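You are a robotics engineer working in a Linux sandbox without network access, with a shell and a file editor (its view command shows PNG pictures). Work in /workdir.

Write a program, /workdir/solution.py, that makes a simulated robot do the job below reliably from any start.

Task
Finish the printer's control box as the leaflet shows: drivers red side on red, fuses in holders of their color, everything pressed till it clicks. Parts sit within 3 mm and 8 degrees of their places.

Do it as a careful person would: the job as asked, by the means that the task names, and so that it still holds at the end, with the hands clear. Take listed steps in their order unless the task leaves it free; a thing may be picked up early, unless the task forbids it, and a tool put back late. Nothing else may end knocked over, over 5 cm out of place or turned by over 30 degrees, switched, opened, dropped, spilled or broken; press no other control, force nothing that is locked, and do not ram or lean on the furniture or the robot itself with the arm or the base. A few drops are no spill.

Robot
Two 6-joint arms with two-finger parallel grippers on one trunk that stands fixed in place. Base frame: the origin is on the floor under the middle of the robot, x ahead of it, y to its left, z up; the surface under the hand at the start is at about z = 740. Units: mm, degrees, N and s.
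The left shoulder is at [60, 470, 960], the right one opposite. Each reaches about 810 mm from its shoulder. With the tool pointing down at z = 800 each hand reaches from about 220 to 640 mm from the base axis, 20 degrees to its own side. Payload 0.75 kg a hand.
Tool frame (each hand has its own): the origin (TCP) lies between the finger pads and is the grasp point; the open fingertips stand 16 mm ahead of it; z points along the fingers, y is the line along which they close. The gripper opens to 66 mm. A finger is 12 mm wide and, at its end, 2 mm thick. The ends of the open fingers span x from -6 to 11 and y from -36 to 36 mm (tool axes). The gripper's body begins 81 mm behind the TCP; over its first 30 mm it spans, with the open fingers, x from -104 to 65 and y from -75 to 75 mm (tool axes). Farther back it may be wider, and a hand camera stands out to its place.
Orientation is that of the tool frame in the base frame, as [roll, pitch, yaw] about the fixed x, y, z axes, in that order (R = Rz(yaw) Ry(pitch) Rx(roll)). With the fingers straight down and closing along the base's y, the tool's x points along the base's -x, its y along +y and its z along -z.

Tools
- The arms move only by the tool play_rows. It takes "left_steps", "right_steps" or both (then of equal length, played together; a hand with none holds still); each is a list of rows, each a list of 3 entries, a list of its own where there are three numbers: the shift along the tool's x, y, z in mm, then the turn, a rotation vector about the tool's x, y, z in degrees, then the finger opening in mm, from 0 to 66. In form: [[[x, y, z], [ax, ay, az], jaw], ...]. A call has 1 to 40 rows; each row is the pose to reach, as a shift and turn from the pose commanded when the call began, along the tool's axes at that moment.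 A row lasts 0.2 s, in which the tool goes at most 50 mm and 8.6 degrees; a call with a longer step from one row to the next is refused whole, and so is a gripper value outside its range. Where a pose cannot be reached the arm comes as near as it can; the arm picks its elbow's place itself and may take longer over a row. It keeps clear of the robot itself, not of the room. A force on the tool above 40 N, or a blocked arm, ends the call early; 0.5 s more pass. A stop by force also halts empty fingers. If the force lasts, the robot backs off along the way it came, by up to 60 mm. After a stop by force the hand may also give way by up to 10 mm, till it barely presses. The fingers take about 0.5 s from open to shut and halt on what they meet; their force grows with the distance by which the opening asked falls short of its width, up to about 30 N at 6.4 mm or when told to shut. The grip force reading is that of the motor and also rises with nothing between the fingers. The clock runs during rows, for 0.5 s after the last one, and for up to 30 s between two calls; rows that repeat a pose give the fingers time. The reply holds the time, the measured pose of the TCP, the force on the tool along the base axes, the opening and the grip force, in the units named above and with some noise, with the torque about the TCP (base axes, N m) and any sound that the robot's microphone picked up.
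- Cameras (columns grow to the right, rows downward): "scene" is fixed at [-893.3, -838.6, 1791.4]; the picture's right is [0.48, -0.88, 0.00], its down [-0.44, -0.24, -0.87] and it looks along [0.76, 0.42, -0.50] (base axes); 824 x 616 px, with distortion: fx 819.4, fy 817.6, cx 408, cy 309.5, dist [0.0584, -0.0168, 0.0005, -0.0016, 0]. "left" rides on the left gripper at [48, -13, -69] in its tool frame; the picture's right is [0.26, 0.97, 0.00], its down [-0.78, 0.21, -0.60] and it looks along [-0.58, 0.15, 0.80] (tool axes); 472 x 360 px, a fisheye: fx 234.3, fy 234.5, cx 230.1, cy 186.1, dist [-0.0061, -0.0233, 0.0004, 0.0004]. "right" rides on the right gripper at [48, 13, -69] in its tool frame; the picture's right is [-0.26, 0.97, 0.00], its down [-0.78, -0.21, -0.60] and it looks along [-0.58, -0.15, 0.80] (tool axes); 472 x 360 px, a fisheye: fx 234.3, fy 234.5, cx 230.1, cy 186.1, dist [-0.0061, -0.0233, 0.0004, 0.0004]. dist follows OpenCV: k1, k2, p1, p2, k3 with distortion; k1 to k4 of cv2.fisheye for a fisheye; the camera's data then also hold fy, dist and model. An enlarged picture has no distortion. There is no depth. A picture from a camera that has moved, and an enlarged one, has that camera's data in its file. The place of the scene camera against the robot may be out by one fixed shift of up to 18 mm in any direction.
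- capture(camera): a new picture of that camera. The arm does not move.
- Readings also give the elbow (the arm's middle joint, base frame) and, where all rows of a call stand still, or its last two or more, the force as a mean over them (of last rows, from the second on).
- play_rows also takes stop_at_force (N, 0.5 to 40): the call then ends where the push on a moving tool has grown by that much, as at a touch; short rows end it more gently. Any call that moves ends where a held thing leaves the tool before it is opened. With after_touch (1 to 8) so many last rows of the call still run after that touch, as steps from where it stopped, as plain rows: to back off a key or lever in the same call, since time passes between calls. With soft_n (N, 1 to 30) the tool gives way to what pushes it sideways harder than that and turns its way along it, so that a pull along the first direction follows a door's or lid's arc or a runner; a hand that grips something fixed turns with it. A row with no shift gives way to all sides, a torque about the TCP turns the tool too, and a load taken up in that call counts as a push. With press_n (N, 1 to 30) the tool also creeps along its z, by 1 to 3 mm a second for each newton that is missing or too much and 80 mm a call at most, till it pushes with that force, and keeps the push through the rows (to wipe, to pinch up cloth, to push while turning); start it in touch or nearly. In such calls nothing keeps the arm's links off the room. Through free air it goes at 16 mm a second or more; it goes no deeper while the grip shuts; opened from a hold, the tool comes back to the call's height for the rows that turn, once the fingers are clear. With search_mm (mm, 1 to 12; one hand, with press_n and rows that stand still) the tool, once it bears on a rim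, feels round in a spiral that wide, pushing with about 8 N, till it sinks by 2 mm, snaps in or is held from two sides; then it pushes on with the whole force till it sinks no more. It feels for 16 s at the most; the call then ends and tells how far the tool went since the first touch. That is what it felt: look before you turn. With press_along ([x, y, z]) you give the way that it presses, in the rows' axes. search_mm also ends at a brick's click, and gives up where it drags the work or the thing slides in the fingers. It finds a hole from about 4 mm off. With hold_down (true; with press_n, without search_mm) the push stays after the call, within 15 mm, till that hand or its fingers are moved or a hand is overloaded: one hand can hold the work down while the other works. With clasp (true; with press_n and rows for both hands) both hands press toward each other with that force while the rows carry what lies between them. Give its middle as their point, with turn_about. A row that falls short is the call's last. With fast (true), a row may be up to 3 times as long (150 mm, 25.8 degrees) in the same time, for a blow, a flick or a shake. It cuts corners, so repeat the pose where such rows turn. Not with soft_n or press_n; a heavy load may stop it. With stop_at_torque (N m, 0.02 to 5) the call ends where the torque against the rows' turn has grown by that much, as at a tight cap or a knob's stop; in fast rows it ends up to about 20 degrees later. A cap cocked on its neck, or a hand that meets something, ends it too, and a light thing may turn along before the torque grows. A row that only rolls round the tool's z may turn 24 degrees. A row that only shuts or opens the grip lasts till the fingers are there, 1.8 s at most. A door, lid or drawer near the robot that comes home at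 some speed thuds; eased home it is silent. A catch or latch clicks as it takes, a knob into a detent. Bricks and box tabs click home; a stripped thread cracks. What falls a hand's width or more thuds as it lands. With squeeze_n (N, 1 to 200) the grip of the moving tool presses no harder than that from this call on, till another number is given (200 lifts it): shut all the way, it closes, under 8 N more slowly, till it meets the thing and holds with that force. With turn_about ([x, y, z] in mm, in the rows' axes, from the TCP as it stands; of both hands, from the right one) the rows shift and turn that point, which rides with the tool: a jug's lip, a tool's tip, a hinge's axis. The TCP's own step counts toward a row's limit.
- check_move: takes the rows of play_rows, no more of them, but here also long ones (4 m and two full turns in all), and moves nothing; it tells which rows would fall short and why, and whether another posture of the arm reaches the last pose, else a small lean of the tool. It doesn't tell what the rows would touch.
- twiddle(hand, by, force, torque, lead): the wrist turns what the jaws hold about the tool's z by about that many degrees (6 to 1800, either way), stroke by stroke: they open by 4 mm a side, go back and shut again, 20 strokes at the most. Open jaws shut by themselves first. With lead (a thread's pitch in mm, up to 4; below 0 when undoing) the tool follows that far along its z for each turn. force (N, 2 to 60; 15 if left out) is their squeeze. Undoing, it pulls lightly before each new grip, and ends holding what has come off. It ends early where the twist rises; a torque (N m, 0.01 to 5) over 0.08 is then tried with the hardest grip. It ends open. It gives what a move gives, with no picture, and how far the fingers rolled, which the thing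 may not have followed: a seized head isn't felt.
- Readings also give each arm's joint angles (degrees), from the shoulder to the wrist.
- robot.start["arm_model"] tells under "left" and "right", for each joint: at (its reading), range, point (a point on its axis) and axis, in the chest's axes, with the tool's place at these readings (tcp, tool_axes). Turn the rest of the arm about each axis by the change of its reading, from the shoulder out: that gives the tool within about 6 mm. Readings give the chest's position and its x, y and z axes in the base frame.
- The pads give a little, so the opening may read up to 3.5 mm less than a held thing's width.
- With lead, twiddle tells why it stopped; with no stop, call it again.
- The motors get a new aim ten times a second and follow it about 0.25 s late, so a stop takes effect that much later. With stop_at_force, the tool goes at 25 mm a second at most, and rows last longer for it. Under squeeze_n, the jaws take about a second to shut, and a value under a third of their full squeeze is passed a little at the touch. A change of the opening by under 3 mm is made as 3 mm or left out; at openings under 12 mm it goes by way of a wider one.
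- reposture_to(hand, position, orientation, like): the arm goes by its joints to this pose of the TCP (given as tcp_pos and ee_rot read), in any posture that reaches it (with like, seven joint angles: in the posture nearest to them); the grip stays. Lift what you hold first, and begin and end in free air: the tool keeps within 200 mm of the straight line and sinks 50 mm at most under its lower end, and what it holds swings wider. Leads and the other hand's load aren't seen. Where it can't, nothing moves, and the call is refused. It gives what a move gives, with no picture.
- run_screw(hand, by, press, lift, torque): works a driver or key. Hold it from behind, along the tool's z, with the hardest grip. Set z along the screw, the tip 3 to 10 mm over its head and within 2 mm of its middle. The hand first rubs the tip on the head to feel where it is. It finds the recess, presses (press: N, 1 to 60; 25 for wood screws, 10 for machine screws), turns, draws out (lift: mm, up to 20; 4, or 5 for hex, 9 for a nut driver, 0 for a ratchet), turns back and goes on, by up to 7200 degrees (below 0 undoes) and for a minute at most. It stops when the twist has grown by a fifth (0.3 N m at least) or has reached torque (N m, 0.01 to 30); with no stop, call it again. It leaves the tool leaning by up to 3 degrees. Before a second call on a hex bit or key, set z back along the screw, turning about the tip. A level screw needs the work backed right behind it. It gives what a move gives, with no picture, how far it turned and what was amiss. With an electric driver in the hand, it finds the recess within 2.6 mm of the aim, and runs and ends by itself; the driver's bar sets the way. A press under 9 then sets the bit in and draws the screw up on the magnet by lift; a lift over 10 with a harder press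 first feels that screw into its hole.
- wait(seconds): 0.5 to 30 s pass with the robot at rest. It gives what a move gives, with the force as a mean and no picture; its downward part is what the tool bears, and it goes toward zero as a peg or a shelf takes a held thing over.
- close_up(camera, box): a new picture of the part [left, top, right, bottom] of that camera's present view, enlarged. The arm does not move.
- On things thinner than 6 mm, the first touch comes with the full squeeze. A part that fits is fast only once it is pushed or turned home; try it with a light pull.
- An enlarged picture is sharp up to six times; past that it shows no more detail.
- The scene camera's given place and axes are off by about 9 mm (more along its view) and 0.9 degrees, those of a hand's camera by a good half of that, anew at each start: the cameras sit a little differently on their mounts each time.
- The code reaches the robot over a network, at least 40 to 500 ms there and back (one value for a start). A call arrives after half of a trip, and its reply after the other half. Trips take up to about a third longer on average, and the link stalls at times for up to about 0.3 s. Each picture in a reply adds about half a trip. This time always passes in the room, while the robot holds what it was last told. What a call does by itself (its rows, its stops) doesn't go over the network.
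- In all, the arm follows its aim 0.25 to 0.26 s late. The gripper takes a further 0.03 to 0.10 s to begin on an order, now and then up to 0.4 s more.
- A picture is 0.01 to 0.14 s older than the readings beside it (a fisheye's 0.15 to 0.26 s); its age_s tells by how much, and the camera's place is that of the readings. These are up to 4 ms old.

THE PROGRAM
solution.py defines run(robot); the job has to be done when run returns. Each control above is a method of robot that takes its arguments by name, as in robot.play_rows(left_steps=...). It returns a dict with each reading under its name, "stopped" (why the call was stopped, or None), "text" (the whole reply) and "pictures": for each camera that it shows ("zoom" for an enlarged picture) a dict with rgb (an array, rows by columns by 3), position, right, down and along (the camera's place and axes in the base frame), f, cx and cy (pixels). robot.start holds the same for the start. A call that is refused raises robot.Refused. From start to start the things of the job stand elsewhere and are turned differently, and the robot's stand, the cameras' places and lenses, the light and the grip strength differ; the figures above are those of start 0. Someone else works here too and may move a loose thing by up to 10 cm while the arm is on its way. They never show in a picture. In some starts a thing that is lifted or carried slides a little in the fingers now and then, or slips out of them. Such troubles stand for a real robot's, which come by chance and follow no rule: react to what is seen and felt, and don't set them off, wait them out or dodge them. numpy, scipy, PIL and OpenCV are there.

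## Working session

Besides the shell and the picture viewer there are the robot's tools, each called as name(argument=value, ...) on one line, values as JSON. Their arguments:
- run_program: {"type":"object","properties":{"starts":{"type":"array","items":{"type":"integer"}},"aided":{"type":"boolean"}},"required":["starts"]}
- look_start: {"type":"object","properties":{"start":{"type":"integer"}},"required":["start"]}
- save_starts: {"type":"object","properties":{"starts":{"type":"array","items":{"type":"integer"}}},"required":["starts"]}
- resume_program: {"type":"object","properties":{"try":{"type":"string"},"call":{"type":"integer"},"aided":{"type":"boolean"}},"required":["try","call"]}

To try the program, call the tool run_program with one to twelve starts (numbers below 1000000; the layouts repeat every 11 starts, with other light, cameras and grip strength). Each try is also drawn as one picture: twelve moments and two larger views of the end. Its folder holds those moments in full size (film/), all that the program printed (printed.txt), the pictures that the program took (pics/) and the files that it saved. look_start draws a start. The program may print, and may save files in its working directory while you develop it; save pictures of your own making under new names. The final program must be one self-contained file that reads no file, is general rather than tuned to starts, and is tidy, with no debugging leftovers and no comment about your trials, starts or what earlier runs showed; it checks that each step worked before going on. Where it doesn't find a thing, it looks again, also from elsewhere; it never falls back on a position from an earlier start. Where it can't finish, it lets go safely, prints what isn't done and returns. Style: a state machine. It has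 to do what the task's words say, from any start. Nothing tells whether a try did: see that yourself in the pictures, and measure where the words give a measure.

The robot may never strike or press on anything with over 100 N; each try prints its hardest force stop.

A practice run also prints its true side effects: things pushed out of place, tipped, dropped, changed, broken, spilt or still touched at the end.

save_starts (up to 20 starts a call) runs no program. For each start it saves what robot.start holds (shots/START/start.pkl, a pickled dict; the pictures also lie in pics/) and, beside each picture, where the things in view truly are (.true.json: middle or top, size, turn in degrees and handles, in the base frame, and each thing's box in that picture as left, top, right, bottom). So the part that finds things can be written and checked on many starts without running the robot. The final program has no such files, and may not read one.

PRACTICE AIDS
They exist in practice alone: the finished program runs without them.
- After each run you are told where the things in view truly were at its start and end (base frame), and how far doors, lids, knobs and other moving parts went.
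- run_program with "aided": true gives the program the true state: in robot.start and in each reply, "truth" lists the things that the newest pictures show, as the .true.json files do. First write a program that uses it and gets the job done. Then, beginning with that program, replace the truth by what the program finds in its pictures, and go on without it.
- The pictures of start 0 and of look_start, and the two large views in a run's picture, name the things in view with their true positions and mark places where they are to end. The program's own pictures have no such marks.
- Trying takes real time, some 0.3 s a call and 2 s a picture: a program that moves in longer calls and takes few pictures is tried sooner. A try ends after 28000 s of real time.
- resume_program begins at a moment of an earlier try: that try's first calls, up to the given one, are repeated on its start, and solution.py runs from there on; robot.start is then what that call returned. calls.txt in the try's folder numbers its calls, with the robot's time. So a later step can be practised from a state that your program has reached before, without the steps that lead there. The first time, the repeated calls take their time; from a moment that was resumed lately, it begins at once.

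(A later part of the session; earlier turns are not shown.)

run_program(starts=[79,80,81,82,83,84,85,86,87,88,89], aided=true)

```text
start 79: the program ran to its end; ended at 1874 s after 721 calls; force stops 0; side effects: none; picture: runs/043_start79/film.png
truly, at the start (base frame, mm): control box middle [547.0, 0.0, 784.0], turned -90.0 degrees; stepper driver middle [581.0, -128.0, 747.0], turned 20.0 degrees; stepper driver middle [310.0, 141.0, 747.0], turned -142.0 degrees; stepper driver middle [361.0, 56.0, 747.0], turned -167.0 degrees; stepper driver middle [622.0, 125.0, 747.0], turned 121.0 degrees; red fuse middle [613.0, 270.0, 743.0], turned -52.0 degrees; yellow fuse middle [478.0, 201.0, 743.0], turned 172.0 degrees; box cover middle [546.0, -393.0, 768.0], turned -96.0 degrees; menu knob middle [345.0, 0.0, 749.0], turned 99.0 degrees
truly, at the end (base frame, mm): control box middle [391.0, -195.0, 784.0], turned -104.0 degrees; box cover middle [391.0, -195.0, 808.0], turned -104.0 degrees; menu knob middle [347.0, -246.0, 828.0], turned -8.0 degrees
c223 align: the right hand has lost the driver
c266 audit: a driver has come loose
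c320 align: the right hand has lost the driver
c384 align: the right hand has lost the red fuse
c493 align: the right hand has lost the yellow fuse
c519 pick: the yellow fuse is not where it was
c573 offer: the box is not where it was
c652 align: the right hand has lost the knob
end c721 left 0 real 2987

start 80: the program ran to its end; ended at 1709 s after 662 calls; force stops 0; side effects: none; picture: runs/043_start80/film.png
truly, at the start (base frame, mm): control box middle [531.0, -99.0, 784.0], turned 75.0 degrees; stepper driver middle [401.0, 172.0, 747.0], turned -53.0 degrees; stepper driver middle [379.0, -76.0, 747.0], turned -139.0 degrees; stepper driver middle [336.0, 53.0, 747.0], turned 111.0 degrees; stepper driver middle [417.0, 50.0, 747.0], turned 153.0 degrees; red fuse middle [580.0, -232.0, 743.0], turned 111.0 degrees; yellow fuse middle [421.0, 105.0, 743.0], turned 110.0 degrees; box cover middle [530.0, -371.0, 768.0], turned -25.0 degrees; menu knob middle [371.0, -156.0, 749.0], turned 95.0 degrees
truly, at the end (base frame, mm): control box middle [358.0, -124.0, 784.0], turned 81.0 degrees; yellow fuse middle [347.0, -52.0, 798.0], turned 79.0 degrees; box cover middle [358.0, -124.0, 808.0], turned 80.0 degrees; menu knob middle [399.0, -70.0, 828.0], turned 97.0 degrees
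c192 align: the right hand has lost the driver
c296 align: the right hand has lost the driver
c389 align: the right hand has lost the red fuse
c408 hand_over: the fitter can't make out the red fuse
c483 align: the right hand has lost the yellow fuse
c564 offer: the right hand stopped: stopped in row 9 (right hand): the held thing left the tool; the commanded pose is now the measured one
c589 align: the right hand has lost the cover
end c662 left 0 real 2787

start 81: the program ran to its end; ended at 2563 s after 882 calls; force stops 0; side effects: none; picture: runs/043_start81/film.png
truly, at the start (base frame, mm): control box middle [555.0, -6.0, 784.0], turned -7.0 degrees; stepper driver middle [585.0, 391.0, 747.0], turned 8.0 degrees; stepper driver middle [470.0, 272.0, 747.0], turned 56.0 degrees; stepper driver middle [392.0, 126.0, 747.0], turned -59.0 degrees; stepper driver middle [453.0, 120.0, 747.0], turned 126.0 degrees; red fuse middle [492.0, 318.0, 743.0], turned -119.0 degrees; yellow fuse middle [581.0, 220.0, 743.0], turned 45.0 degrees; box cover middle [553.0, -211.0, 768.0], turned -102.0 degrees; menu knob middle [408.0, -92.0, 749.0], turned 123.0 degrees; fuse rack middle [647.0, 255.0, 746.0], turned -90.0 degrees
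truly, at the end (base frame, mm): control box middle [326.0, -59.0, 784.0], turned 72.0 degrees; box cover middle [326.0, -59.0, 808.0], turned 72.0 degrees; menu knob middle [374.0, -12.0, 828.0], turned 178.0 degrees
c241 align: the right hand has lost the driver
c269 audit: a driver has come loose
c318 align: the right hand has lost the driver
c383 align: the right hand has lost the red fuse
c484 align: the right hand has lost the yellow fuse
c501 set_down: the box has come in the way
c515 audit: a red fuse has come loose
c530 pick: the red fuse can't be gripped as it lies
c535 pick: the red fuse can't be gripped as it lies
c539 pick: the red fuse is not where it was
c598 pick: the yellow fuse is not where it was
c730 align: the right hand has lost the knob
c739 pick: the knob can't be gripped as it lies
end c882 left 0 real 4193

start 82: the program ran to its end; ended at 1895 s after 684 calls; force stops 0; side effects: none; picture: runs/043_start82/film.png
truly, at the start (base frame, mm): control box middle [477.0, 75.0, 784.0], turned -99.0 degrees; stepper driver middle [628.0, 420.0, 747.0], turned 148.0 degrees; stepper driver middle [588.0, 377.0, 747.0], turned 83.0 degrees; stepper driver middle [388.0, 380.0, 747.0], turned -20.0 degrees; stepper driver middle [612.0, 127.0, 747.0], turned 103.0 degrees; red fuse middle [631.0, 56.0, 743.0], turned 109.0 degrees; yellow fuse middle [617.0, 258.0, 743.0], turned -94.0 degrees; box cover middle [525.0, -169.0, 768.0], turned -77.0 degrees; menu knob middle [280.0, -40.0, 749.0], turned -115.0 degrees
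truly, at the end (base frame, mm): control box middle [393.0, -158.0, 784.0], turned -99.0 degrees; stepper driver middle [416.0, -154.0, 800.0], turned -98.0 degrees; stepper driver middle [420.0, -126.0, 800.0], turned -99.0 degrees; stepper driver middle [424.0, -99.0, 800.0], turned -99.0 degrees; stepper driver middle [577.0, -133.0, 747.0], turned -173.0 degrees; red fuse middle [408.0, -207.0, 798.0], turned 83.0 degrees; yellow fuse middle [404.0, -229.0, 798.0], turned -98.0 degrees; box cover middle [549.0, -268.0, 768.0], turned -118.0 degrees; menu knob middle [280.0, -40.0, 749.0], turned -115.0 degrees
c232 align: the right hand has lost the driver
c278 pick: the driver is not where it was
c312 align: the right hand has lost the driver
c336 pick: the driver is not where it was
c472 Not found: driver.
c485 pick: the driver is not where it was
c491 pick: the driver is not where it was
c499 pick: the driver is not where it was
c513 pick: the right hand closed to 14.7 mm, not 9.0 mm
c598 align: the right hand has lost the yellow fuse
end c684 left 3 real 3436

start 83: the program ran to its end; ended at 1916 s after 673 calls; force stops 0; side effects: none; picture: runs/043_start83/film.png
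truly, at the start (base frame, mm): control box middle [391.0, -71.0, 784.0], turned -35.0 degrees; stepper driver middle [512.0, 93.0, 747.0], turned 105.0 degrees; stepper driver middle [464.0, 201.0, 747.0], turned 63.0 degrees; stepper driver middle [551.0, 108.0, 747.0], turned -177.0 degrees; stepper driver middle [554.0, 177.0, 747.0], turned -151.0 degrees; red fuse middle [562.0, 30.0, 743.0], turned -40.0 degrees; yellow fuse middle [465.0, 77.0, 743.0], turned -103.0 degrees; box cover middle [647.0, -108.0, 768.0], turned 99.0 degrees; menu knob middle [448.0, -246.0, 749.0], turned 59.0 degrees; fuse rack middle [647.0, 205.0, 746.0], turned -90.0 degrees
truly, at the end (base frame, mm): control box middle [387.0, -80.0, 784.0], turned -40.0 degrees; stepper driver middle [353.0, -22.0, 800.0], turned -40.0 degrees; stepper driver middle [375.0, -40.0, 800.0], turned -40.0 degrees; yellow fuse middle [454.0, -108.0, 798.0], turned 138.0 degrees; box cover middle [387.0, -80.0, 808.0], turned -40.0 degrees; menu knob middle [413.0, -142.0, 828.0], turned 118.0 degrees
c145 align: the right hand has lost the driver
c224 pick: the driver is not where it was
c275 align: the right hand has lost the driver
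c364 align: the right hand has lost the red fuse
c484 align: the right hand has lost the yellow fuse
c489 plan: the yellow fuse can't be got at
c600 align: the right hand has lost the cover
end c673 left 0 real 3018

start 84: the program ran to its end; ended at 2229 s after 966 calls; force stops 0; side effects: none; picture: runs/043_start84/film.png
truly, at the start (base frame, mm): control box middle [596.0, 125.0, 784.0], turned 160.0 degrees; stepper driver middle [524.0, -7.0, 747.0], turned -109.0 degrees; stepper driver middle [401.0, 171.0, 747.0], turned -122.0 degrees; stepper driver middle [524.0, 338.0, 747.0], turned 165.0 degrees; stepper driver middle [627.0, 328.0, 747.0], turned -164.0 degrees; red fuse middle [670.0, 422.0, 743.0], turned 114.0 degrees; yellow fuse middle [564.0, 290.0, 743.0], turned -96.0 degrees; box cover middle [599.0, -141.0, 768.0], turned 4.0 degrees; menu knob middle [472.0, -71.0, 749.0], turned 0.0 degrees; fuse rack middle [697.0, 305.0, 746.0], turned -90.0 degrees
truly, at the end (base frame, mm): control box middle [426.0, 230.0, 784.0], turned 158.0 degrees; stepper driver middle [450.0, 197.0, 800.0], turned 158.0 degrees; stepper driver middle [476.0, 186.0, 800.0], turned 158.0 degrees; stepper driver middle [424.0, 207.0, 800.0], turned 158.0 degrees; stepper driver middle [398.0, 217.0, 800.0], turned 158.0 degrees; red fuse middle [381.0, -75.0, 749.0], turned -157.0 degrees; yellow fuse middle [354.0, 236.0, 798.0], turned 157.0 degrees; box cover middle [599.0, -141.0, 768.0], turned 4.0 degrees; menu knob middle [472.0, -71.0, 749.0], turned 0.0 degrees
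c143 align: the left hand has lost the driver
c304 align: the left hand has lost the driver
c450 align: the left hand has lost the red fuse
c464 set_down: the left hand has lost the red fuse
end c966 left 3 real 3400

start 85: the program ran to its end; ended at 2715 s after 1058 calls; force stops 0; side effects: none; picture: runs/043_start85/film.png
truly, at the start (base frame, mm): control box middle [538.0, 22.0, 784.0], turned 7.0 degrees; stepper driver middle [444.0, 215.0, 747.0], turned 54.0 degrees; stepper driver middle [531.0, 205.0, 747.0], turned 87.0 degrees; stepper driver middle [344.0, 87.0, 747.0], turned -130.0 degrees; stepper driver middle [544.0, 155.0, 747.0], turned -30.0 degrees; red fuse middle [637.0, 197.0, 743.0], turned -52.0 degrees; yellow fuse middle [493.0, 140.0, 743.0], turned 21.0 degrees; box cover middle [510.0, -222.0, 768.0], turned -103.0 degrees; menu knob middle [326.0, -43.0, 749.0], turned -67.0 degrees
truly, at the end (base frame, mm): control box middle [385.0, -148.0, 784.0], turned 5.0 degrees; stepper driver middle [376.0, -126.0, 800.0], turned 4.0 degrees; stepper driver middle [321.0, -131.0, 800.0], turned 5.0 degrees; stepper driver middle [348.0, -129.0, 800.0], turned 5.0 degrees; stepper driver middle [404.0, -124.0, 800.0], turned 5.0 degrees; red fuse middle [430.0, -122.0, 798.0], turned 4.0 degrees; yellow fuse middle [367.0, 49.0, 749.0], turned 158.0 degrees; box cover middle [539.0, -295.0, 768.0], turned -168.0 degrees; menu knob middle [335.0, -296.0, 749.0], turned -106.0 degrees; fuse rack middle [647.0, 305.0, 746.0], turned -90.0 degrees
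c150 align: the right hand has lost the driver
c298 align: the right hand has lost the driver
c446 align: the right hand has lost the red fuse
c545 align: the right hand has lost the yellow fuse
end c1058 left 3 real 3882

start 86: the program ran to its end; ended at 2071 s after 732 calls; force stops 0; side effects: none; picture: runs/043_start86/film.png
truly, at the start (base frame, mm): control box middle [568.0, -65.0, 784.0], turned -53.0 degrees; stepper driver middle [554.0, 107.0, 747.0], turned -141.0 degrees; stepper driver middle [312.0, 98.0, 747.0], turned -93.0 degrees; stepper driver middle [538.0, 211.0, 747.0], turned 18.0 degrees; stepper driver middle [615.0, 234.0, 747.0], turned -65.0 degrees; red fuse middle [426.0, 42.0, 743.0], turned 123.0 degrees; yellow fuse middle [479.0, 143.0, 743.0], turned -136.0 degrees; box cover middle [581.0, -317.0, 768.0], turned -106.0 degrees; menu knob middle [403.0, -240.0, 749.0], turned 122.0 degrees; fuse rack middle [647.0, 155.0, 746.0], turned -90.0 degrees
truly, at the end (base frame, mm): control box middle [442.0, -163.0, 784.0], turned -50.0 degrees; yellow fuse middle [503.0, -203.0, 798.0], turned 130.0 degrees; box cover middle [442.0, -163.0, 808.0], turned -50.0 degrees; menu knob middle [457.0, -229.0, 828.0], turned 121.0 degrees
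c167 align: the right hand has lost the driver
c270 align: the right hand has lost the driver
c354 align: the right hand has lost the red fuse
c369 pick: the right hand closed to 0.0 mm, not 4.9 mm
c374 pick: the red fuse can't be gripped as it lies
c375 plan: the red fuse can't be got at
c441 Not found: red fuse.
c554 align: the right hand has lost the yellow fuse
c644 align: the right hand has lost the cover
end c732 left 0 real 3184

start 87: the program ran to its end; ended at 2595 s after 1081 calls; force stops 0; side effects: none; picture: runs/043_start87/film.png
truly, at the start (base frame, mm): control box middle [631.0, -68.0, 784.0], turned 17.0 degrees; stepper driver middle [329.0, -42.0, 747.0], turned -98.0 degrees; stepper driver middle [325.0, -95.0, 747.0], turned -15.0 degrees; stepper driver middle [483.0, 88.0, 747.0], turned 104.0 degrees; stepper driver middle [533.0, 131.0, 747.0], turned 84.0 degrees; red fuse middle [510.0, 172.0, 743.0], turned -149.0 degrees; yellow fuse middle [419.0, 162.0, 743.0], turned -81.0 degrees; box cover middle [540.0, -425.0, 768.0], turned -154.0 degrees; menu knob middle [496.0, -257.0, 749.0], turned -147.0 degrees; fuse rack middle [647.0, 105.0, 746.0], turned -90.0 degrees
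truly, at the end (base frame, mm): control box middle [438.0, -212.0, 784.0], turned 17.0 degrees; stepper driver middle [398.0, -201.0, 800.0], turned 17.0 degrees; stepper driver middle [452.0, -185.0, 800.0], turned 17.0 degrees; stepper driver middle [371.0, -210.0, 800.0], turned 19.0 degrees; stepper driver middle [425.0, -193.0, 800.0], turned 17.0 degrees; red fuse middle [330.0, 8.0, 749.0], turned -101.0 degrees; yellow fuse middle [497.0, -170.0, 798.0], turned 17.0 degrees; box cover middle [540.0, -425.0, 768.0], turned -154.0 degrees; menu knob middle [354.0, -382.0, 749.0], turned 172.0 degrees
c210 align: the right hand has lost the driver
c316 align: the right hand has lost the driver
c393 align: the right hand has lost the red fuse
c496 align: the right hand has lost the yellow fuse
c524 pick: the yellow fuse can't be gripped as it lies
c596 audit: a red fuse has come loose
c599 pick: the red fuse is not where it was
end c1081 left 3 real 4023

start 88: the program ran to its end; ended at 2286 s after 932 calls; force stops 0; side effects: none; picture: runs/043_start88/film.png
truly, at the start (base frame, mm): control box middle [620.0, -102.0, 784.0], turned 90.0 degrees; stepper driver middle [300.0, 68.0, 747.0], turned -118.0 degrees; stepper driver middle [480.0, 91.0, 747.0], turned 145.0 degrees; stepper driver middle [496.0, -108.0, 747.0], turned 156.0 degrees; stepper driver middle [422.0, -118.0, 747.0], turned -45.0 degrees; red fuse middle [593.0, 170.0, 743.0], turned -141.0 degrees; yellow fuse middle [495.0, 133.0, 743.0], turned -180.0 degrees; box cover middle [550.0, -367.0, 768.0], turned 28.0 degrees; menu knob middle [428.0, -229.0, 749.0], turned -43.0 degrees
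truly, at the end (base frame, mm): control box middle [420.0, -195.0, 784.0], turned 87.0 degrees; stepper driver middle [399.0, -173.0, 800.0], turned 87.0 degrees; stepper driver middle [397.0, -201.0, 800.0], turned 87.0 degrees; stepper driver middle [396.0, -229.0, 800.0], turned 87.0 degrees; stepper driver middle [395.0, -257.0, 800.0], turned 87.0 degrees; red fuse middle [310.0, -2.0, 749.0], turned -11.0 degrees; yellow fuse middle [401.0, -125.0, 798.0], turned 87.0 degrees; box cover middle [550.0, -367.0, 768.0], turned 28.0 degrees; menu knob middle [364.0, -379.0, 749.0], turned -49.0 degrees
c243 align: the right hand has lost the driver
c284 audit: a driver has come loose
c331 align: the right hand has lost the driver
c387 pick: the left hand closed to 0.0 mm, not 18.4 mm
c417 align: the right hand has lost the red fuse
end c932 left 3 real 3266

start 89: the program ran to its end; ended at 2362 s after 831 calls; force stops 1, the hardest at 40 N; side effects: none; picture: runs/043_start89/film.png
truly, at the start (base frame, mm): control box middle [394.0, -30.0, 784.0], turned 90.0 degrees; stepper driver middle [464.0, 196.0, 747.0], turned -76.0 degrees; stepper driver middle [473.0, 131.0, 747.0], turned 112.0 degrees; stepper driver middle [674.0, 122.0, 747.0], turned 80.0 degrees; stepper driver middle [533.0, -23.0, 747.0], turned -67.0 degrees; red fuse middle [533.0, -72.0, 743.0], turned -3.0 degrees; yellow fuse middle [295.0, 82.0, 743.0], turned -165.0 degrees; box cover middle [557.0, -237.0, 768.0], turned -174.0 degrees; menu knob middle [536.0, 97.0, 749.0], turned 33.0 degrees
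truly, at the end (base frame, mm): control box middle [299.0, -69.0, 784.0], turned 97.0 degrees; box cover middle [299.0, -69.0, 808.0], turned 97.0 degrees; menu knob middle [322.0, -6.0, 828.0], turned 35.0 degrees
c152 align: the right hand has lost the driver
c199 hand_over: the fitter can't make out the driver
c285 align: the right hand has lost the driver
c376 align: the right hand has lost the red fuse
c394 set_down: the left hand stopped: stopped in row 6 (left hand): the force on the tool passed its limit at 40 N (the readings are from after the stop); the commanded pose is now the measured one
c433 offer: the box is not where it was
c504 align: the right hand has lost the yellow fuse
c588 align: the right hand has lost the cover
end c831 left 0 real 3597
```

```bash
cd /workdir; grep -n "INJECT drop red" runs/043_start88/log.txt; awk '/INJECT drop red/{f=1} f' runs/043_start88/log.txt | grep -v "line_up\|glide\|look_out\|^CHOOSE\|^PLAN" | cut -c1-170 | head -70
```

```text
421:   INJECT drop red fuse [ 4.6 -8.8] z 18
   INJECT drop red fuse [ 4.6 -8.8] z 18
   TRUE red fuse [ 434. -152.  795.] yaw 96.0 tilt 88
!! align: the right hand has lost the red fuse
RECOVER c417 t1085 real1657
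SEARCH c418 t1087 real1658
   #150 c421 inspect BOX+ 0.79 (431.7 -195.6 740.4 | 0.1 -0.0 87.8)
   #151 c422 identify FUSEr 0.60 (443.6 -151.1 792.9 | 88.6 0.1 96.5)
   #152 c422 identify FUSEr 0.63 (444.4 -150.2 792.2 | 83.3 -3.8 96.0)
   plan right move red fuse (448.1 -150.5 791.0 | 179.9 -8.0 6.5) tilt 8 skew 0 w 4.9 18.9 slide None
PICK c422 t1096 real1683
   #153 c424 inspect FUSEr 0.62 (442.2 -151.6 796.0 | 88.0 -0.2 96.3)
   #154 c424 identify FUSEr 0.64 (441.5 -151.4 794.2 | 88.6 -0.4 96.8)
   #155 c424 identify FUSEr 0.42 (453.4 -148.8 792.9 | 90.7 2.6 -79.4)
   TRUE red fuse [ 433. -150.  795.] yaw 96.0 tilt 88
   close_on c429 right miss [-1.  -1.8  0.5  0.2  0.1  0.6] w 4.0 F [0.2 1.5 6.3] op 19
   TRUE red fuse [ 429. -153.  822.] yaw 96.0 tilt 89
   #156 c431 measure_hold FUSEr 0.58 (436.6 -152.9 820.5 | 89.3 0.4 97.6)
   measure_hold (-4.1 -0.0 -3.1 | -84.2 -0.0 -91.8) w 4.0
SET_DOWN c431 t1136 real1741
   TRUE red fuse [312.  -3. 802.] yaw -7.0 tilt 89
   #157 c433 measure_hold FUSEr 0.63 (323.3 1.3 802.8 | 89.2 0.2 -5.2)
   measure_hold (-3.9 0.1 -3.4 | -84.1 0.4 -91.8) w 4.0
   TRUE red fuse [312.  -2. 756.] yaw -8.0 tilt 89
   TRUE red fuse [315.  -1. 761.] yaw -8.0 tilt 90
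   TRUE red fuse [314.   1. 750.] yaw -8.0 tilt 90
   TRUE red fuse [313.   1. 750.] yaw -8.0 tilt 90
   TRUE red fuse [314.   1. 749.] yaw -8.0 tilt 88
   plan right move red fuse (324.1 1.6 746.1 | -179.7 0.0 -95.4) tilt 0 skew 0 w 4.9 18.9 slide None
PICK c440 t1162 real1783
   #158 c442 inspect FUSEr 0.66 (324.9 5.5 751.0 | 88.5 0.1 -7.5)
   #159 c442 identify FUSEr 0.65 (325.0 5.5 750.9 | 88.5 0.2 -7.4)
   TRUE red fuse [313.   1. 749.] yaw -9.0 tilt 87
   close_on c447 right miss [ 2.9  1.   2.8 -0.4  0.8  0.2] w 4.9 F [-4.1 -7.6  1.8] op 19
   TRUE red fuse [309.  -6. 773.] yaw -9.0 tilt 85
   #160 c449 measure_hold FUSEr 0.62 (320.9 -1.0 773.7 | 86.1 0.7 -8.4)
   measure_hold (-6.9 -0.4 -6.0 | -91.4 0.5 -89.4) w 4.9
SET_DOWN c449 t1180 real1810
   TRUE red fuse [334.  13. 797.] yaw -13.0 tilt 88
   #161 c451 measure_hold FUSEr 0.60 (346.0 18.1 797.7 | 88.5 0.9 -12.9)
   measure_hold (-7.1 -0.4 -5.7 | -91.5 0.2 -89.5) w 4.9
   TRUE red fuse [339.  15. 757.] yaw -14.0 tilt 89
   TRUE red fuse [339.  17. 759.] yaw -14.0 tilt 89
   TRUE red fuse [339.  17. 749.] yaw -14.0 tilt 89
   plan left move red fuse (349.6 17.8 746.3 | -179.8 8.0 76.4) tilt 8 skew 0 w 4.9 18.9 slide None
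PICK c458 t1199 real1846
   #162 c461 inspect FUSEr 0.60 (350.7 19.2 749.2 | 88.2 -0.0 -13.7)
   #163 c461 identify FUSEr 0.60 (350.7 19.1 749.1 | 88.2 -0.0 -13.7)
   close_on c468 left miss [ 0.2  1.3  1.2 -0.1  0.   0.1] w 4.1 F [-3.1  4.6  1.4] op 19
   TRUE red fuse [336.  24. 773.] yaw -14.0 tilt 89
   #164 c470 measure_hold FUSEr 0.35 (348.2 26.0 773.8 | 88.8 0.7 -14.2)
   measure_hold (3.3 0.1 -6.6 | -84.7 0.2 90.5) w 4.1
SET_DOWN c470 t1234 real1884
   TRUE red fuse [321.  39. 802.] yaw 46.0 tilt 92
   #165 c472 measure_hold FUSEr 0.15 (329.4 39.8 803.0 | 90.7 -0.0 45.7)
   measure_hold (3.3 0.1 -6.6 | -84.7 0.2 90.5) w 4.1
   TRUE red fuse [318.  41. 750.] yaw 46.0 tilt 92
   TRUE red fuse [323.  36. 759.] yaw 46.0 tilt 91
   TRUE red fuse [322.  36. 750.] yaw 47.0 tilt 90
   TRUE red fuse [323.  36. 750.] yaw 47.0 tilt 90
   TRUE red fuse [322.  35. 749.] yaw 47.0 tilt 88
   plan right move red fuse (334.0 34.6 746.8 | -180.0 8.0 -43.1) tilt 8 skew 0 w 4.9 18.9 slide None
PICK c479 t1256 real1917
   #166 c482 inspect FUSEr 0.66 (331.0 38.9 751.4 | 88.5 -0.2 47.4)
   #167 c482 identify FUSEr 0.66 (330.9 39.0 751.2 | 88.4 -0.2 47.4)
   TRUE red fuse [323.  36. 749.] yaw 47.0 tilt 87
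   close_on c487 right miss [ 0.9 -0.2  0.8  0.4 -0.3  0.5] w 4.9 F [2.4 4.8 5.4] op 19
   TRUE red fuse [318.  28. 768.] yaw 47.0 tilt 87
   #168 c489 measure_hold FUSEr 0.59 (325.9 31.4 769.1 | 88.2 1.9 48.5)
   measure_hold (-5.4 0.2 -3.9 | -99.7 -0.2 -92.1) w 4.9
SET_DOWN c489 t1284 real1955
```

```bash
cd /workdir && awk '/INJECT drop/{n++} n>=2' runs/043_start82/log.txt | grep -v "line_up\|glide\|look_out\|^CHOOSE\|^PLAN\|^RECOVER" | cut -c1-150 | head -120
```

```text
   INJECT drop driver [-13.2   4.2] z 8
   TRUE stepper driver [ 386. -159.  793.] yaw -163.0 tilt 104
!! align: the right hand has lost the driver
SEARCH c313 t794 real1288
   #117 c316 inspect BOX+ 0.64 (394.3 -157.7 740.1 | 0.1 -0.2 -97.7)
   #118 c317 identify DRIVER 0.69 (392.9 -158.2 795.5 | -179.9 -75.8 -162.4)
   #119 c317 identify DRIVER 0.62 (392.4 -157.5 793.2 | -166.8 79.7 31.8)
   plan right move driver (390.8 -158.9 791.5 | 180.0 0.0 5.7) tilt 0 skew 12 w 20.4 31.4 slide None
PICK c317 t806 real1327
   #120 c319 inspect DRIVER 0.56 (391.8 -157.9 796.2 | 178.5 -76.2 -160.6)
   #121 c319 identify DRIVER 0.56 (391.7 -157.9 796.1 | 178.5 -76.2 -160.6)
   #122 c319 identify DRIVER 0.48 (390.6 -157.6 795.0 | 154.9 -81.2 -138.3)
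   close_on c323 right miss [ 0.1 -0.1  0.7  0.  -0.1  0.1] w 18.9 F [-0.3 -0.2  3.9] op 31
   TRUE stepper driver [ 383. -163.  822.] yaw -170.0 tilt 102
   #123 c325 measure_hold DRIVER 0.49 (389.0 -164.4 824.9 | -174.5 -77.8 -167.0)
   measure_hold (2.4 1.8 -4.8 | 3.7 76.7 171.1) w 18.9
SET_DOWN c325 t842 real1394
   TRUE stepper driver [322.  29. 798.] yaw 54.0 tilt 104
   #124 c327 measure_hold DRIVER 0.74 (318.4 25.2 803.2 | -179.3 -76.2 53.4)
   measure_hold (1.9 -0.7 -4.8 | 4.9 77.3 172.2) w 18.9
   TRUE stepper driver [321.  29. 798.] yaw 54.0 tilt 104
   TRUE stepper driver [320.  30. 756.] yaw 53.0 tilt 103
   TRUE stepper driver [320.  30. 747.] yaw 53.0 tilt 103
   TRUE stepper driver [322.  25. 747.] yaw 51.0 tilt 103
   TRUE stepper driver [318.  18. 779.] yaw 52.0 tilt 105
   plan left pass driver (318.5 28.7 744.3 | 179.8 8.0 -126.1) tilt 8 skew 0 w 20.4 34.4 slide None
PICK c333 t866 real1430
   TRUE stepper driver [ 310. -444. 1000.] yaw 2.0 tilt 101
   TRUE stepper driver [ 309. -444. 1000.] yaw -3.0 tilt 100
   #125 c336 inspect DRIVER -0.31 (317.1 26.2 751.6 | 179.7 -76.7 54.4)
   #126 c336 identify DRIVER -0.29 (334.5 35.7 751.0 | 103.9 0.1 -36.0)
!! pick: the driver is not where it was
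SEARCH c337 t881 real1449
   #127 c340 identify DRIVER 0.10 (202.2 -10.9 745.4 | 0.0 -0.1 0.0)
   #128 c341 identify DRIVER 0.13 (210.6 21.9 745.2 | 2.3 0.4 93.2)
   #129 c342 identify DRIVER -0.03 (214.7 -158.9 744.7 | -0.1 5.5 1.2)
   TRUE stepper driver [ 414. -176. 1040.] yaw 94.0 tilt 102
   #130 c345 inspect BOX+ 0.65 (394.3 -157.3 740.1 | 0.2 -0.1 -97.6)
   TRUE stepper driver [ 415. -176. 1040.] yaw 95.0 tilt 102
   #131 c346 identify DRIVER 0.29 (485.6 -33.2 748.1 | 171.5 -75.7 -135.8)
   #132 c347 identify DRIVER 0.08 (450.3 -185.2 788.8 | 2.0 -0.5 167.0)
   #133 c347 identify DRIVER 0.10 (450.6 -190.0 793.0 | 27.7 11.1 173.0)
   #134 c348 identify DRIVER 0.10 (456.1 -134.5 789.8 | 0.3 -2.8 172.1)
   #135 c348 identify DRIVER 0.10 (455.7 -143.7 794.7 | -71.6 -10.4 -8.4)
   #136 c349 identify DRIVER -0.03 (385.0 -227.2 804.3 | -101.9 2.8 -97.7)
   #137 c349 identify DRIVER -0.04 (391.8 -238.0 792.5 | -94.8 5.6 10.6)
   #138 c350 identify DRIVER -0.07 (390.4 -209.0 794.6 | -100.5 -0.2 -178.4)
   #139 c350 identify DRIVER -0.07 (398.6 -203.1 804.4 | -104.5 3.3 129.4)
   TRUE stepper driver [318. -16. 965.] yaw 61.0 tilt 94
   TRUE stepper driver [318. -16. 966.] yaw 61.0 tilt 94
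   #140 c353 identify DRIVER 0.28 (459.5 58.2 748.8 | -179.5 -74.2 178.8)
   #141 c354 identify DRIVER 0.32 (491.7 96.1 748.0 | 179.6 -77.8 -106.4)
   #142 c355 identify DRIVER 0.32 (500.2 92.9 749.2 | -173.5 -77.5 -114.2)
   TRUE stepper driver [ 308. -444.  997.] yaw -1.0 tilt 99
   #143 c359 inspect BOX+ 0.74 (393.7 -157.0 740.2 | 0.1 -0.2 -97.9)
   #144 c360 identify DRIVER 0.35 (411.2 -146.4 805.7 | 1.2 -1.3 -97.3)
   #145 c360 identify DRIVER 0.13 (402.5 -143.7 807.9 | -42.9 -8.4 -119.0)
   #146 c361 identify DRIVER 0.36 (413.8 -117.1 807.0 | 2.0 -1.4 -97.6)
   #147 c361 identify DRIVER 0.20 (408.5 -116.3 806.6 | -30.3 -4.1 -110.4)
   #148 c362 identify DRIVER -0.03 (397.8 -211.8 804.6 | 104.0 -1.8 27.4)
   #149 c362 identify DRIVER 0.03 (395.8 -217.6 802.0 | -124.3 42.4 58.7)
   #150 c363 identify DRIVER 0.32 (415.8 -88.0 809.8 | -1.6 1.7 82.6)
   #151 c363 identify DRIVER 0.32 (415.3 -86.1 812.7 | 8.0 7.5 -94.1)
   #152 c364 identify DRIVER 0.00 (401.3 -197.8 809.6 | -179.2 0.1 -98.3)
   #153 c364 identify DRIVER -0.01 (393.5 -182.1 799.3 | 80.4 36.4 111.6)
   TRUE stepper driver [480. -83. 979.] yaw 158.0 tilt 83
   #154 c368 identify DRIVER 0.27 (679.2 -186.7 748.5 | 175.4 -77.3 123.6)
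   TRUE stepper driver [290. -81. 980.] yaw 28.0 tilt 97
   #155 c371 identify DRIVER 0.05 (212.9 -323.6 745.7 | -0.4 0.7 155.5)
   #156 c372 identify DRIVER 0.08 (198.9 -18.8 745.4 | 0.1 0.2 0.2)
   #157 c373 identify DRIVER 0.12 (215.8 -256.7 745.8 | 0.2 0.2 1.0)
   #158 c374 identify DRIVER 0.12 (208.9 -233.0 745.6 | -0.0 -0.1 143.9)
   TRUE stepper driver [ 300. -352.  987.] yaw 17.0 tilt 97
   #159 c377 identify DRIVER 0.27 (418.6 -442.5 748.3 | 171.8 -77.6 118.3)
   #160 c378 identify DRIVER 0.31 (468.0 -481.1 748.3 | 178.9 -75.8 120.7)
   #161 c379 identify DRIVER 0.30 (463.9 -467.0 747.9 | 174.9 -77.5 123.9)
   #162 c380 identify DRIVER 0.10 (190.7 -367.4 745.5 | 0.1 0.1 83.8)
   TRUE stepper driver [ 514. -353.  985.] yaw 167.0 tilt 83
   #163 c383 identify DRIVER 0.23 (700.9 -442.8 746.3 | 2.2 1.0 -23.7)
   #164 c384 identify DRIVER 0.36 (443.6 -636.5 748.4 | 173.7 -76.4 101.3)
   TRUE stepper driver [ 515. -353.  986.] yaw 167.0 tilt 83
   #165 c385 identify DRIVER 0.19 (483.4 -632.2 750.8 | 104.7 -0.4 132.5)
   TRUE stepper driver [ 310. -444.  998.] yaw 14.0 tilt 96
   TRUE stepper driver [ 309. -445.  998.] yaw 14.0 tilt 96
   #166 c389 identify DRIVER 0.17 (469.8 -92.0 750.8 | -104.0 -0.3 13.5)
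   #167 c389 identify DRIVER 0.18 (469.8 -91.6 750.9 | -66.9 -10.2 -12.8)
   #168 c392 identify DRIVER 0.08 (208.0 17.7 745.5 | 0.1 -0.3 48.0)
   #169 c393 identify DRIVER 0.07 (172.5 254.9 750.9 | 104.0 0.1 24.1)
   #170 c394 identify DRIVER 0.07 (207.3 343.1 750.9 | 104.0 0.0 -0.1)
   #171 c395 identify DRIVER 0.00 (206.9 221.9 745.5 | 0.0 -0.0 -11.9)
   #172 c398 identify DRIVER 0.24 (186.4 592.1 745.5 | -0.0 0.1 -48.0)
   #173 c399 identify DRIVER 0.12 (209.8 418.5 745.2 | 0.2 0.5 -23.6)
   #174 c400 identify DRIVER 0.18 (205.4 474.2 745.6 | -0.2 -0.1 -24.2)
   #175 c401 identify DRIVER 0.02 (209.1 357.2 745.4 | -0.4 -0.0 -60.6)
   #176 c406 identify DRIVER 0.09 (468.1 -81.8 745.1 | -1.3 0.1 83.6)
   #177 c406 identify DRIVER 0.12 (470.9 -87.7 752.0 | -71.8 -17.9 14.2)
   #178 c409 identify DRIVER 0.11 (173.1 -102.9 750.9 | -104.0 0.0 -36.0)
   #179 c410 identify DRIVER 0.11 (169.9 -58.9 750.9 | -104.1 0.0 -36.0)
   #180 c411 identify DRIVER 0.08 (201.3 -18.9 745.5 | 0.0 -0.1 -12.1)
   #181 c412 identify DRIVER 0.05 (213.8 -175.7 746.5 | -0.5 0.3 143.3)
   #182 c415 identify DRIVER 0.10 (210.2 21.9 745.5 | 0.1 0.1 -11.3)
   #183 c416 identify DRIVER 0.12 (185.1 -87.8 745.5 | -0.2 -0.3 35.8)
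   #184 c417 identify DRIVER 0.08 (200.7 -17.5 745.5 | 0.1 0.1 24.0)
   #185 c418 identify DRIVER 0.15 (394.5 -64.1 750.9 | -104.1 1.2 71.9)
   #186 c418 identify DRIVER 0.14 (394.8 -65.2 751.1 | -93.1 -5.9 68.2)
   TRUE stepper driver [ 584. -268.  937.] yaw 177.0 tilt 87
   #187 c422 identify DRIVER 0.12 (719.5 -289.6 745.6 | -0.5 -0.7 34.0)
   TRUE stepper driver [ 411. -263.  946.] yaw 57.0 tilt 94
   TRUE stepper driver [ 269. -266. 1008.] yaw 70.0 tilt 96
   #188 c427 identify DRIVER 0.09 (182.8 -95.3 745.5 | 0.1 0.3 11.7)
   #189 c428 identify DRIVER 0.12 (189.7 -343.5 745.5 | -0.1 -0.2 35.9)
   #190 c429 identify DRIVER 0.07 (181.5 -111.0 745.5 | 0.0 -0.1 -0.0)
   #191 c430 identify DRIVER 0.13 (214.3 -268.9 745.6 | -0.1 0.1 179.8)
   #192 c436 identify DRIVER 0.07 (211.8 20.7 750.6 | -104.1 -0.8 -25.3)
   #193 c439 identify DRIVER 0.20 (191.8 494.1 745.4 | 0.0 -0.0 -48.2)
   #194 c440 identify DRIVER 0.12 (206.4 418.5 745.6 | -0.2 0.0 -48.0)
   #195 c441 identify DRIVER 0.06 (206.8 28.7 745.4 | 0.0 0.0 155.9)
   #196 c442 identify DRIVER 0.04 (175.1 232.9 757.1 | 180.0 0.0 -12.0)
   TRUE stepper driver [ 562. -464.  991.] yaw 84.0 tilt 90
   TRUE stepper driver [ 563. -465.  991.] yaw 85.0 tilt 90
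```

```bash
cd /workdir && awk '/INJECT drop red/{n++} n>=1' runs/043_start89/log.txt | grep -v "glide\|look_out\|^CHOOSE\|^PLAN\|^RECOVER" | cut -c1-170 | head -34
```

```text
   INJECT drop red fuse [ 1.1 -0.6] z 18
   TRUE red fuse [301. -71. 794.] yaw 92.0 tilt 38
!! align: the right hand has lost the red fuse
SEARCH c377 t1037 real1549
   #125 c381 inspect BOX+ 0.77 (328.0 -108.7 740.4 | -0.1 -0.3 92.1)
   #126 c382 identify FUSEr 0.65 (302.7 -78.6 789.2 | 0.5 -1.8 92.1)
   #127 c382 identify FUSEr 0.65 (304.2 -78.4 789.8 | 6.7 3.3 -89.3)
   plan left move red fuse (302.7 -79.2 790.2 | -179.5 8.0 92.2) tilt 8 skew 0 w 18.4 32.4 slide None
PICK c382 t1053 real1597
   #128 c385 inspect FUSEr 0.53 (301.9 -75.1 792.9 | -2.0 -10.7 93.1)
   #129 c385 identify FUSEr 0.53 (301.5 -83.4 799.3 | -26.0 -82.3 -64.4)
   #130 c385 identify FUSEr 0.63 (301.9 -74.3 792.8 | 1.8 35.2 -86.1)
   line_up c389 left miss [ 0.7  0.1  0.6 -0.   0.1  0. ]
   TRUE control box [ 326. -107.  784.] yaw 92.0 tilt 0
   TRUE red fuse [303. -71. 794.] yaw 92.0 tilt 38
   close_on c391 left miss [-0.6  0.9 -0.2 -0.2 -0.1  0.1] w 22.1 F [-0.6  3.3  3.4] op 32
   TRUE control box [321. -95. 787.] yaw 92.0 tilt 2
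   TRUE stepper driver [ 301. -131.  802.] yaw 92.0 tilt 2
   TRUE stepper driver [ 302. -159.  802.] yaw 93.0 tilt 2
   TRUE stepper driver [298. -75. 804.] yaw 92.0 tilt 2
   TRUE stepper driver [ 299. -103.  803.] yaw 92.0 tilt 2
   TRUE red fuse [298. -59. 797.] yaw 91.0 tilt 40
   TRUE red fuse [298. -59. 798.] yaw 91.0 tilt 40
   #131 c393 measure_hold FUSEr 0.29 (299.0 -61.7 796.9 | -0.6 41.8 -88.1)
   measure_hold (3.3 -0.0 0.1 | 179.7 -43.2 -180.0) w 22.1
SET_DOWN c393 t1100 real1668
   TRUE control box [302. -68. 784.] yaw 95.0 tilt 0
   TRUE stepper driver [ 283. -105.  800.] yaw 95.0 tilt 0
   TRUE stepper driver [ 286. -133.  800.] yaw 97.0 tilt 0
   TRUE stepper driver [278. -49. 800.] yaw 95.0 tilt 0
   TRUE stepper driver [281. -77. 800.] yaw 95.0 tilt 0
   TRUE red fuse [278. -30. 806.] yaw 84.0 tilt 46
   c394 stopped stopped in row 6 (left hand): the force on the tool passed its limit at 40 N (the readings are from after the stop); the commanded pose is now the measure
!! set_down: the left hand stopped: stopped in row 6 (left hand): the force on the tool passed its limit at 40 N (the readings are from after the stop); the commanded pos
```

```bash
cd /workdir && python3 - <<'E'
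import cv2,numpy as np,glob
d='runs/043_start82'
ims=[cv2.resize(cv2.imread(f'{d}/ov/{n}.jpg'),(480,480)) for n in ('123','124')]
fs=sorted(glob.glob(d+'/pics/*_right.png'))
print([f[-13:-10] for f in fs])
E
grep -n "capture" runs/043_start82/calls.txt | awk '$1+0>330' | head -5; ls runs/043_start82/pics | grep png | awk -F_ '$1>400 && $1<470' | tr '\n' ' '; for s in 79 80 81 83 86 89; do grep -A3 "close_on.* w 29" runs/043_start$s/log.txt | grep "TRUE box cover\|measure_hold COVER" | head -2 | cut -c1-100; done
```

```text
['000', '010', '013', '042', '047', '054', '062', '070', '099', '110', '119', '284', '370', '379', '405', '421', '424', '430', '436', '477', '480', '482', '501', '507', '513', '567', '669', '678']
339:339 888.5 s capture
352:352 945.0 s capture
367:367 1008.6 s capture
370:370 1013.1 s capture
376:376 1022.0 s capture
401_zoom.png 402_zoom.png 405_right.png 406_zoom.png 407_zoom.png 408_zoom.png 409_zoom.png 412_zoom.png 413_zoom.png 414_zoom.png 415_zoom.png 416_zoom.png 417_zoom.png 421_right.png 422_zoom.png 424_right.png 425_zoom.png 426_zoom.png 427_zoom.png 428_zoom.png 430_right.png 431_zoom.png 432_zoom.png 433_zoom.png 434_zoom.png 436_right.png 437_zoom.png 438_zoom.png 439_zoom.png 442_left.png 443_zoom.png 445_left.png 446_zoom.png 447_zoom.png 449_zoom.png 450_zoom.png 452_left.png 453_zoom.png 454_zoom.png 455_zoom.png 456_zoom.png 458_left.png 460_left.png 461_zoom.png 463_left.png 464_zoom.png 465_zoom.png 466_zoom.png 467_zoom.png 469_left.png    #200 c614 measure_hold COVER 0.77 (536.6 -393.1 763.6 | -1.2 -0.7 -96.1)
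   #201 c563 measure_hold COVER 0.76 (525.6 -374.8 765.2 | -1.7 0.6 -24.4)
   #205 c582 measure_hold COVER 0.81 (462.5 -334.0 765.7 | -1.7 1.2 -4.6)
   #49 c109 measure_hold COVER 0.68 (546.6 -210.1 761.6 | -1.2 -1.0 -101.4)
   #267 c690 measure_hold COVER 0.75 (528.2 -345.1 764.7 | 0.8 -2.1 -169.6)
   #191 c592 measure_hold COVER 0.84 (415.9 -390.8 772.0 | 0.5 -1.1 -169.8)
   #32 c72 measure_hold COVER 0.75 (571.4 -320.7 762.3 | -1.1 -1.2 -106.5)
   #223 c637 measure_hold COVER 0.78 (556.1 -344.5 763.3 | 0.0 -1.6 -148.5)
   #190 c581 measure_hold COVER 0.80 (548.0 -245.2 760.6 | 0.9 -1.4 -174.0)
```

```bash
cd /workdir && python3 - <<'E'
import cv2,numpy as np,glob
d='runs/043_start82'
ims=[cv2.resize(cv2.imread(f'{d}/ov/{n}.jpg'),(472,472)) for n in ('123','124')]
b=[cv2.copyMakeBorder(cv2.imread(f'{d}/pics/{n}_right.png'),0,112,0,0,0) for n in ('379','405','421','424')]
cv2.imwrite('/tmp/m.png',np.vstack([np.hstack(ims+b[:1]),np.hstack(b[1:])]))
E
```

```text
(no output)
```

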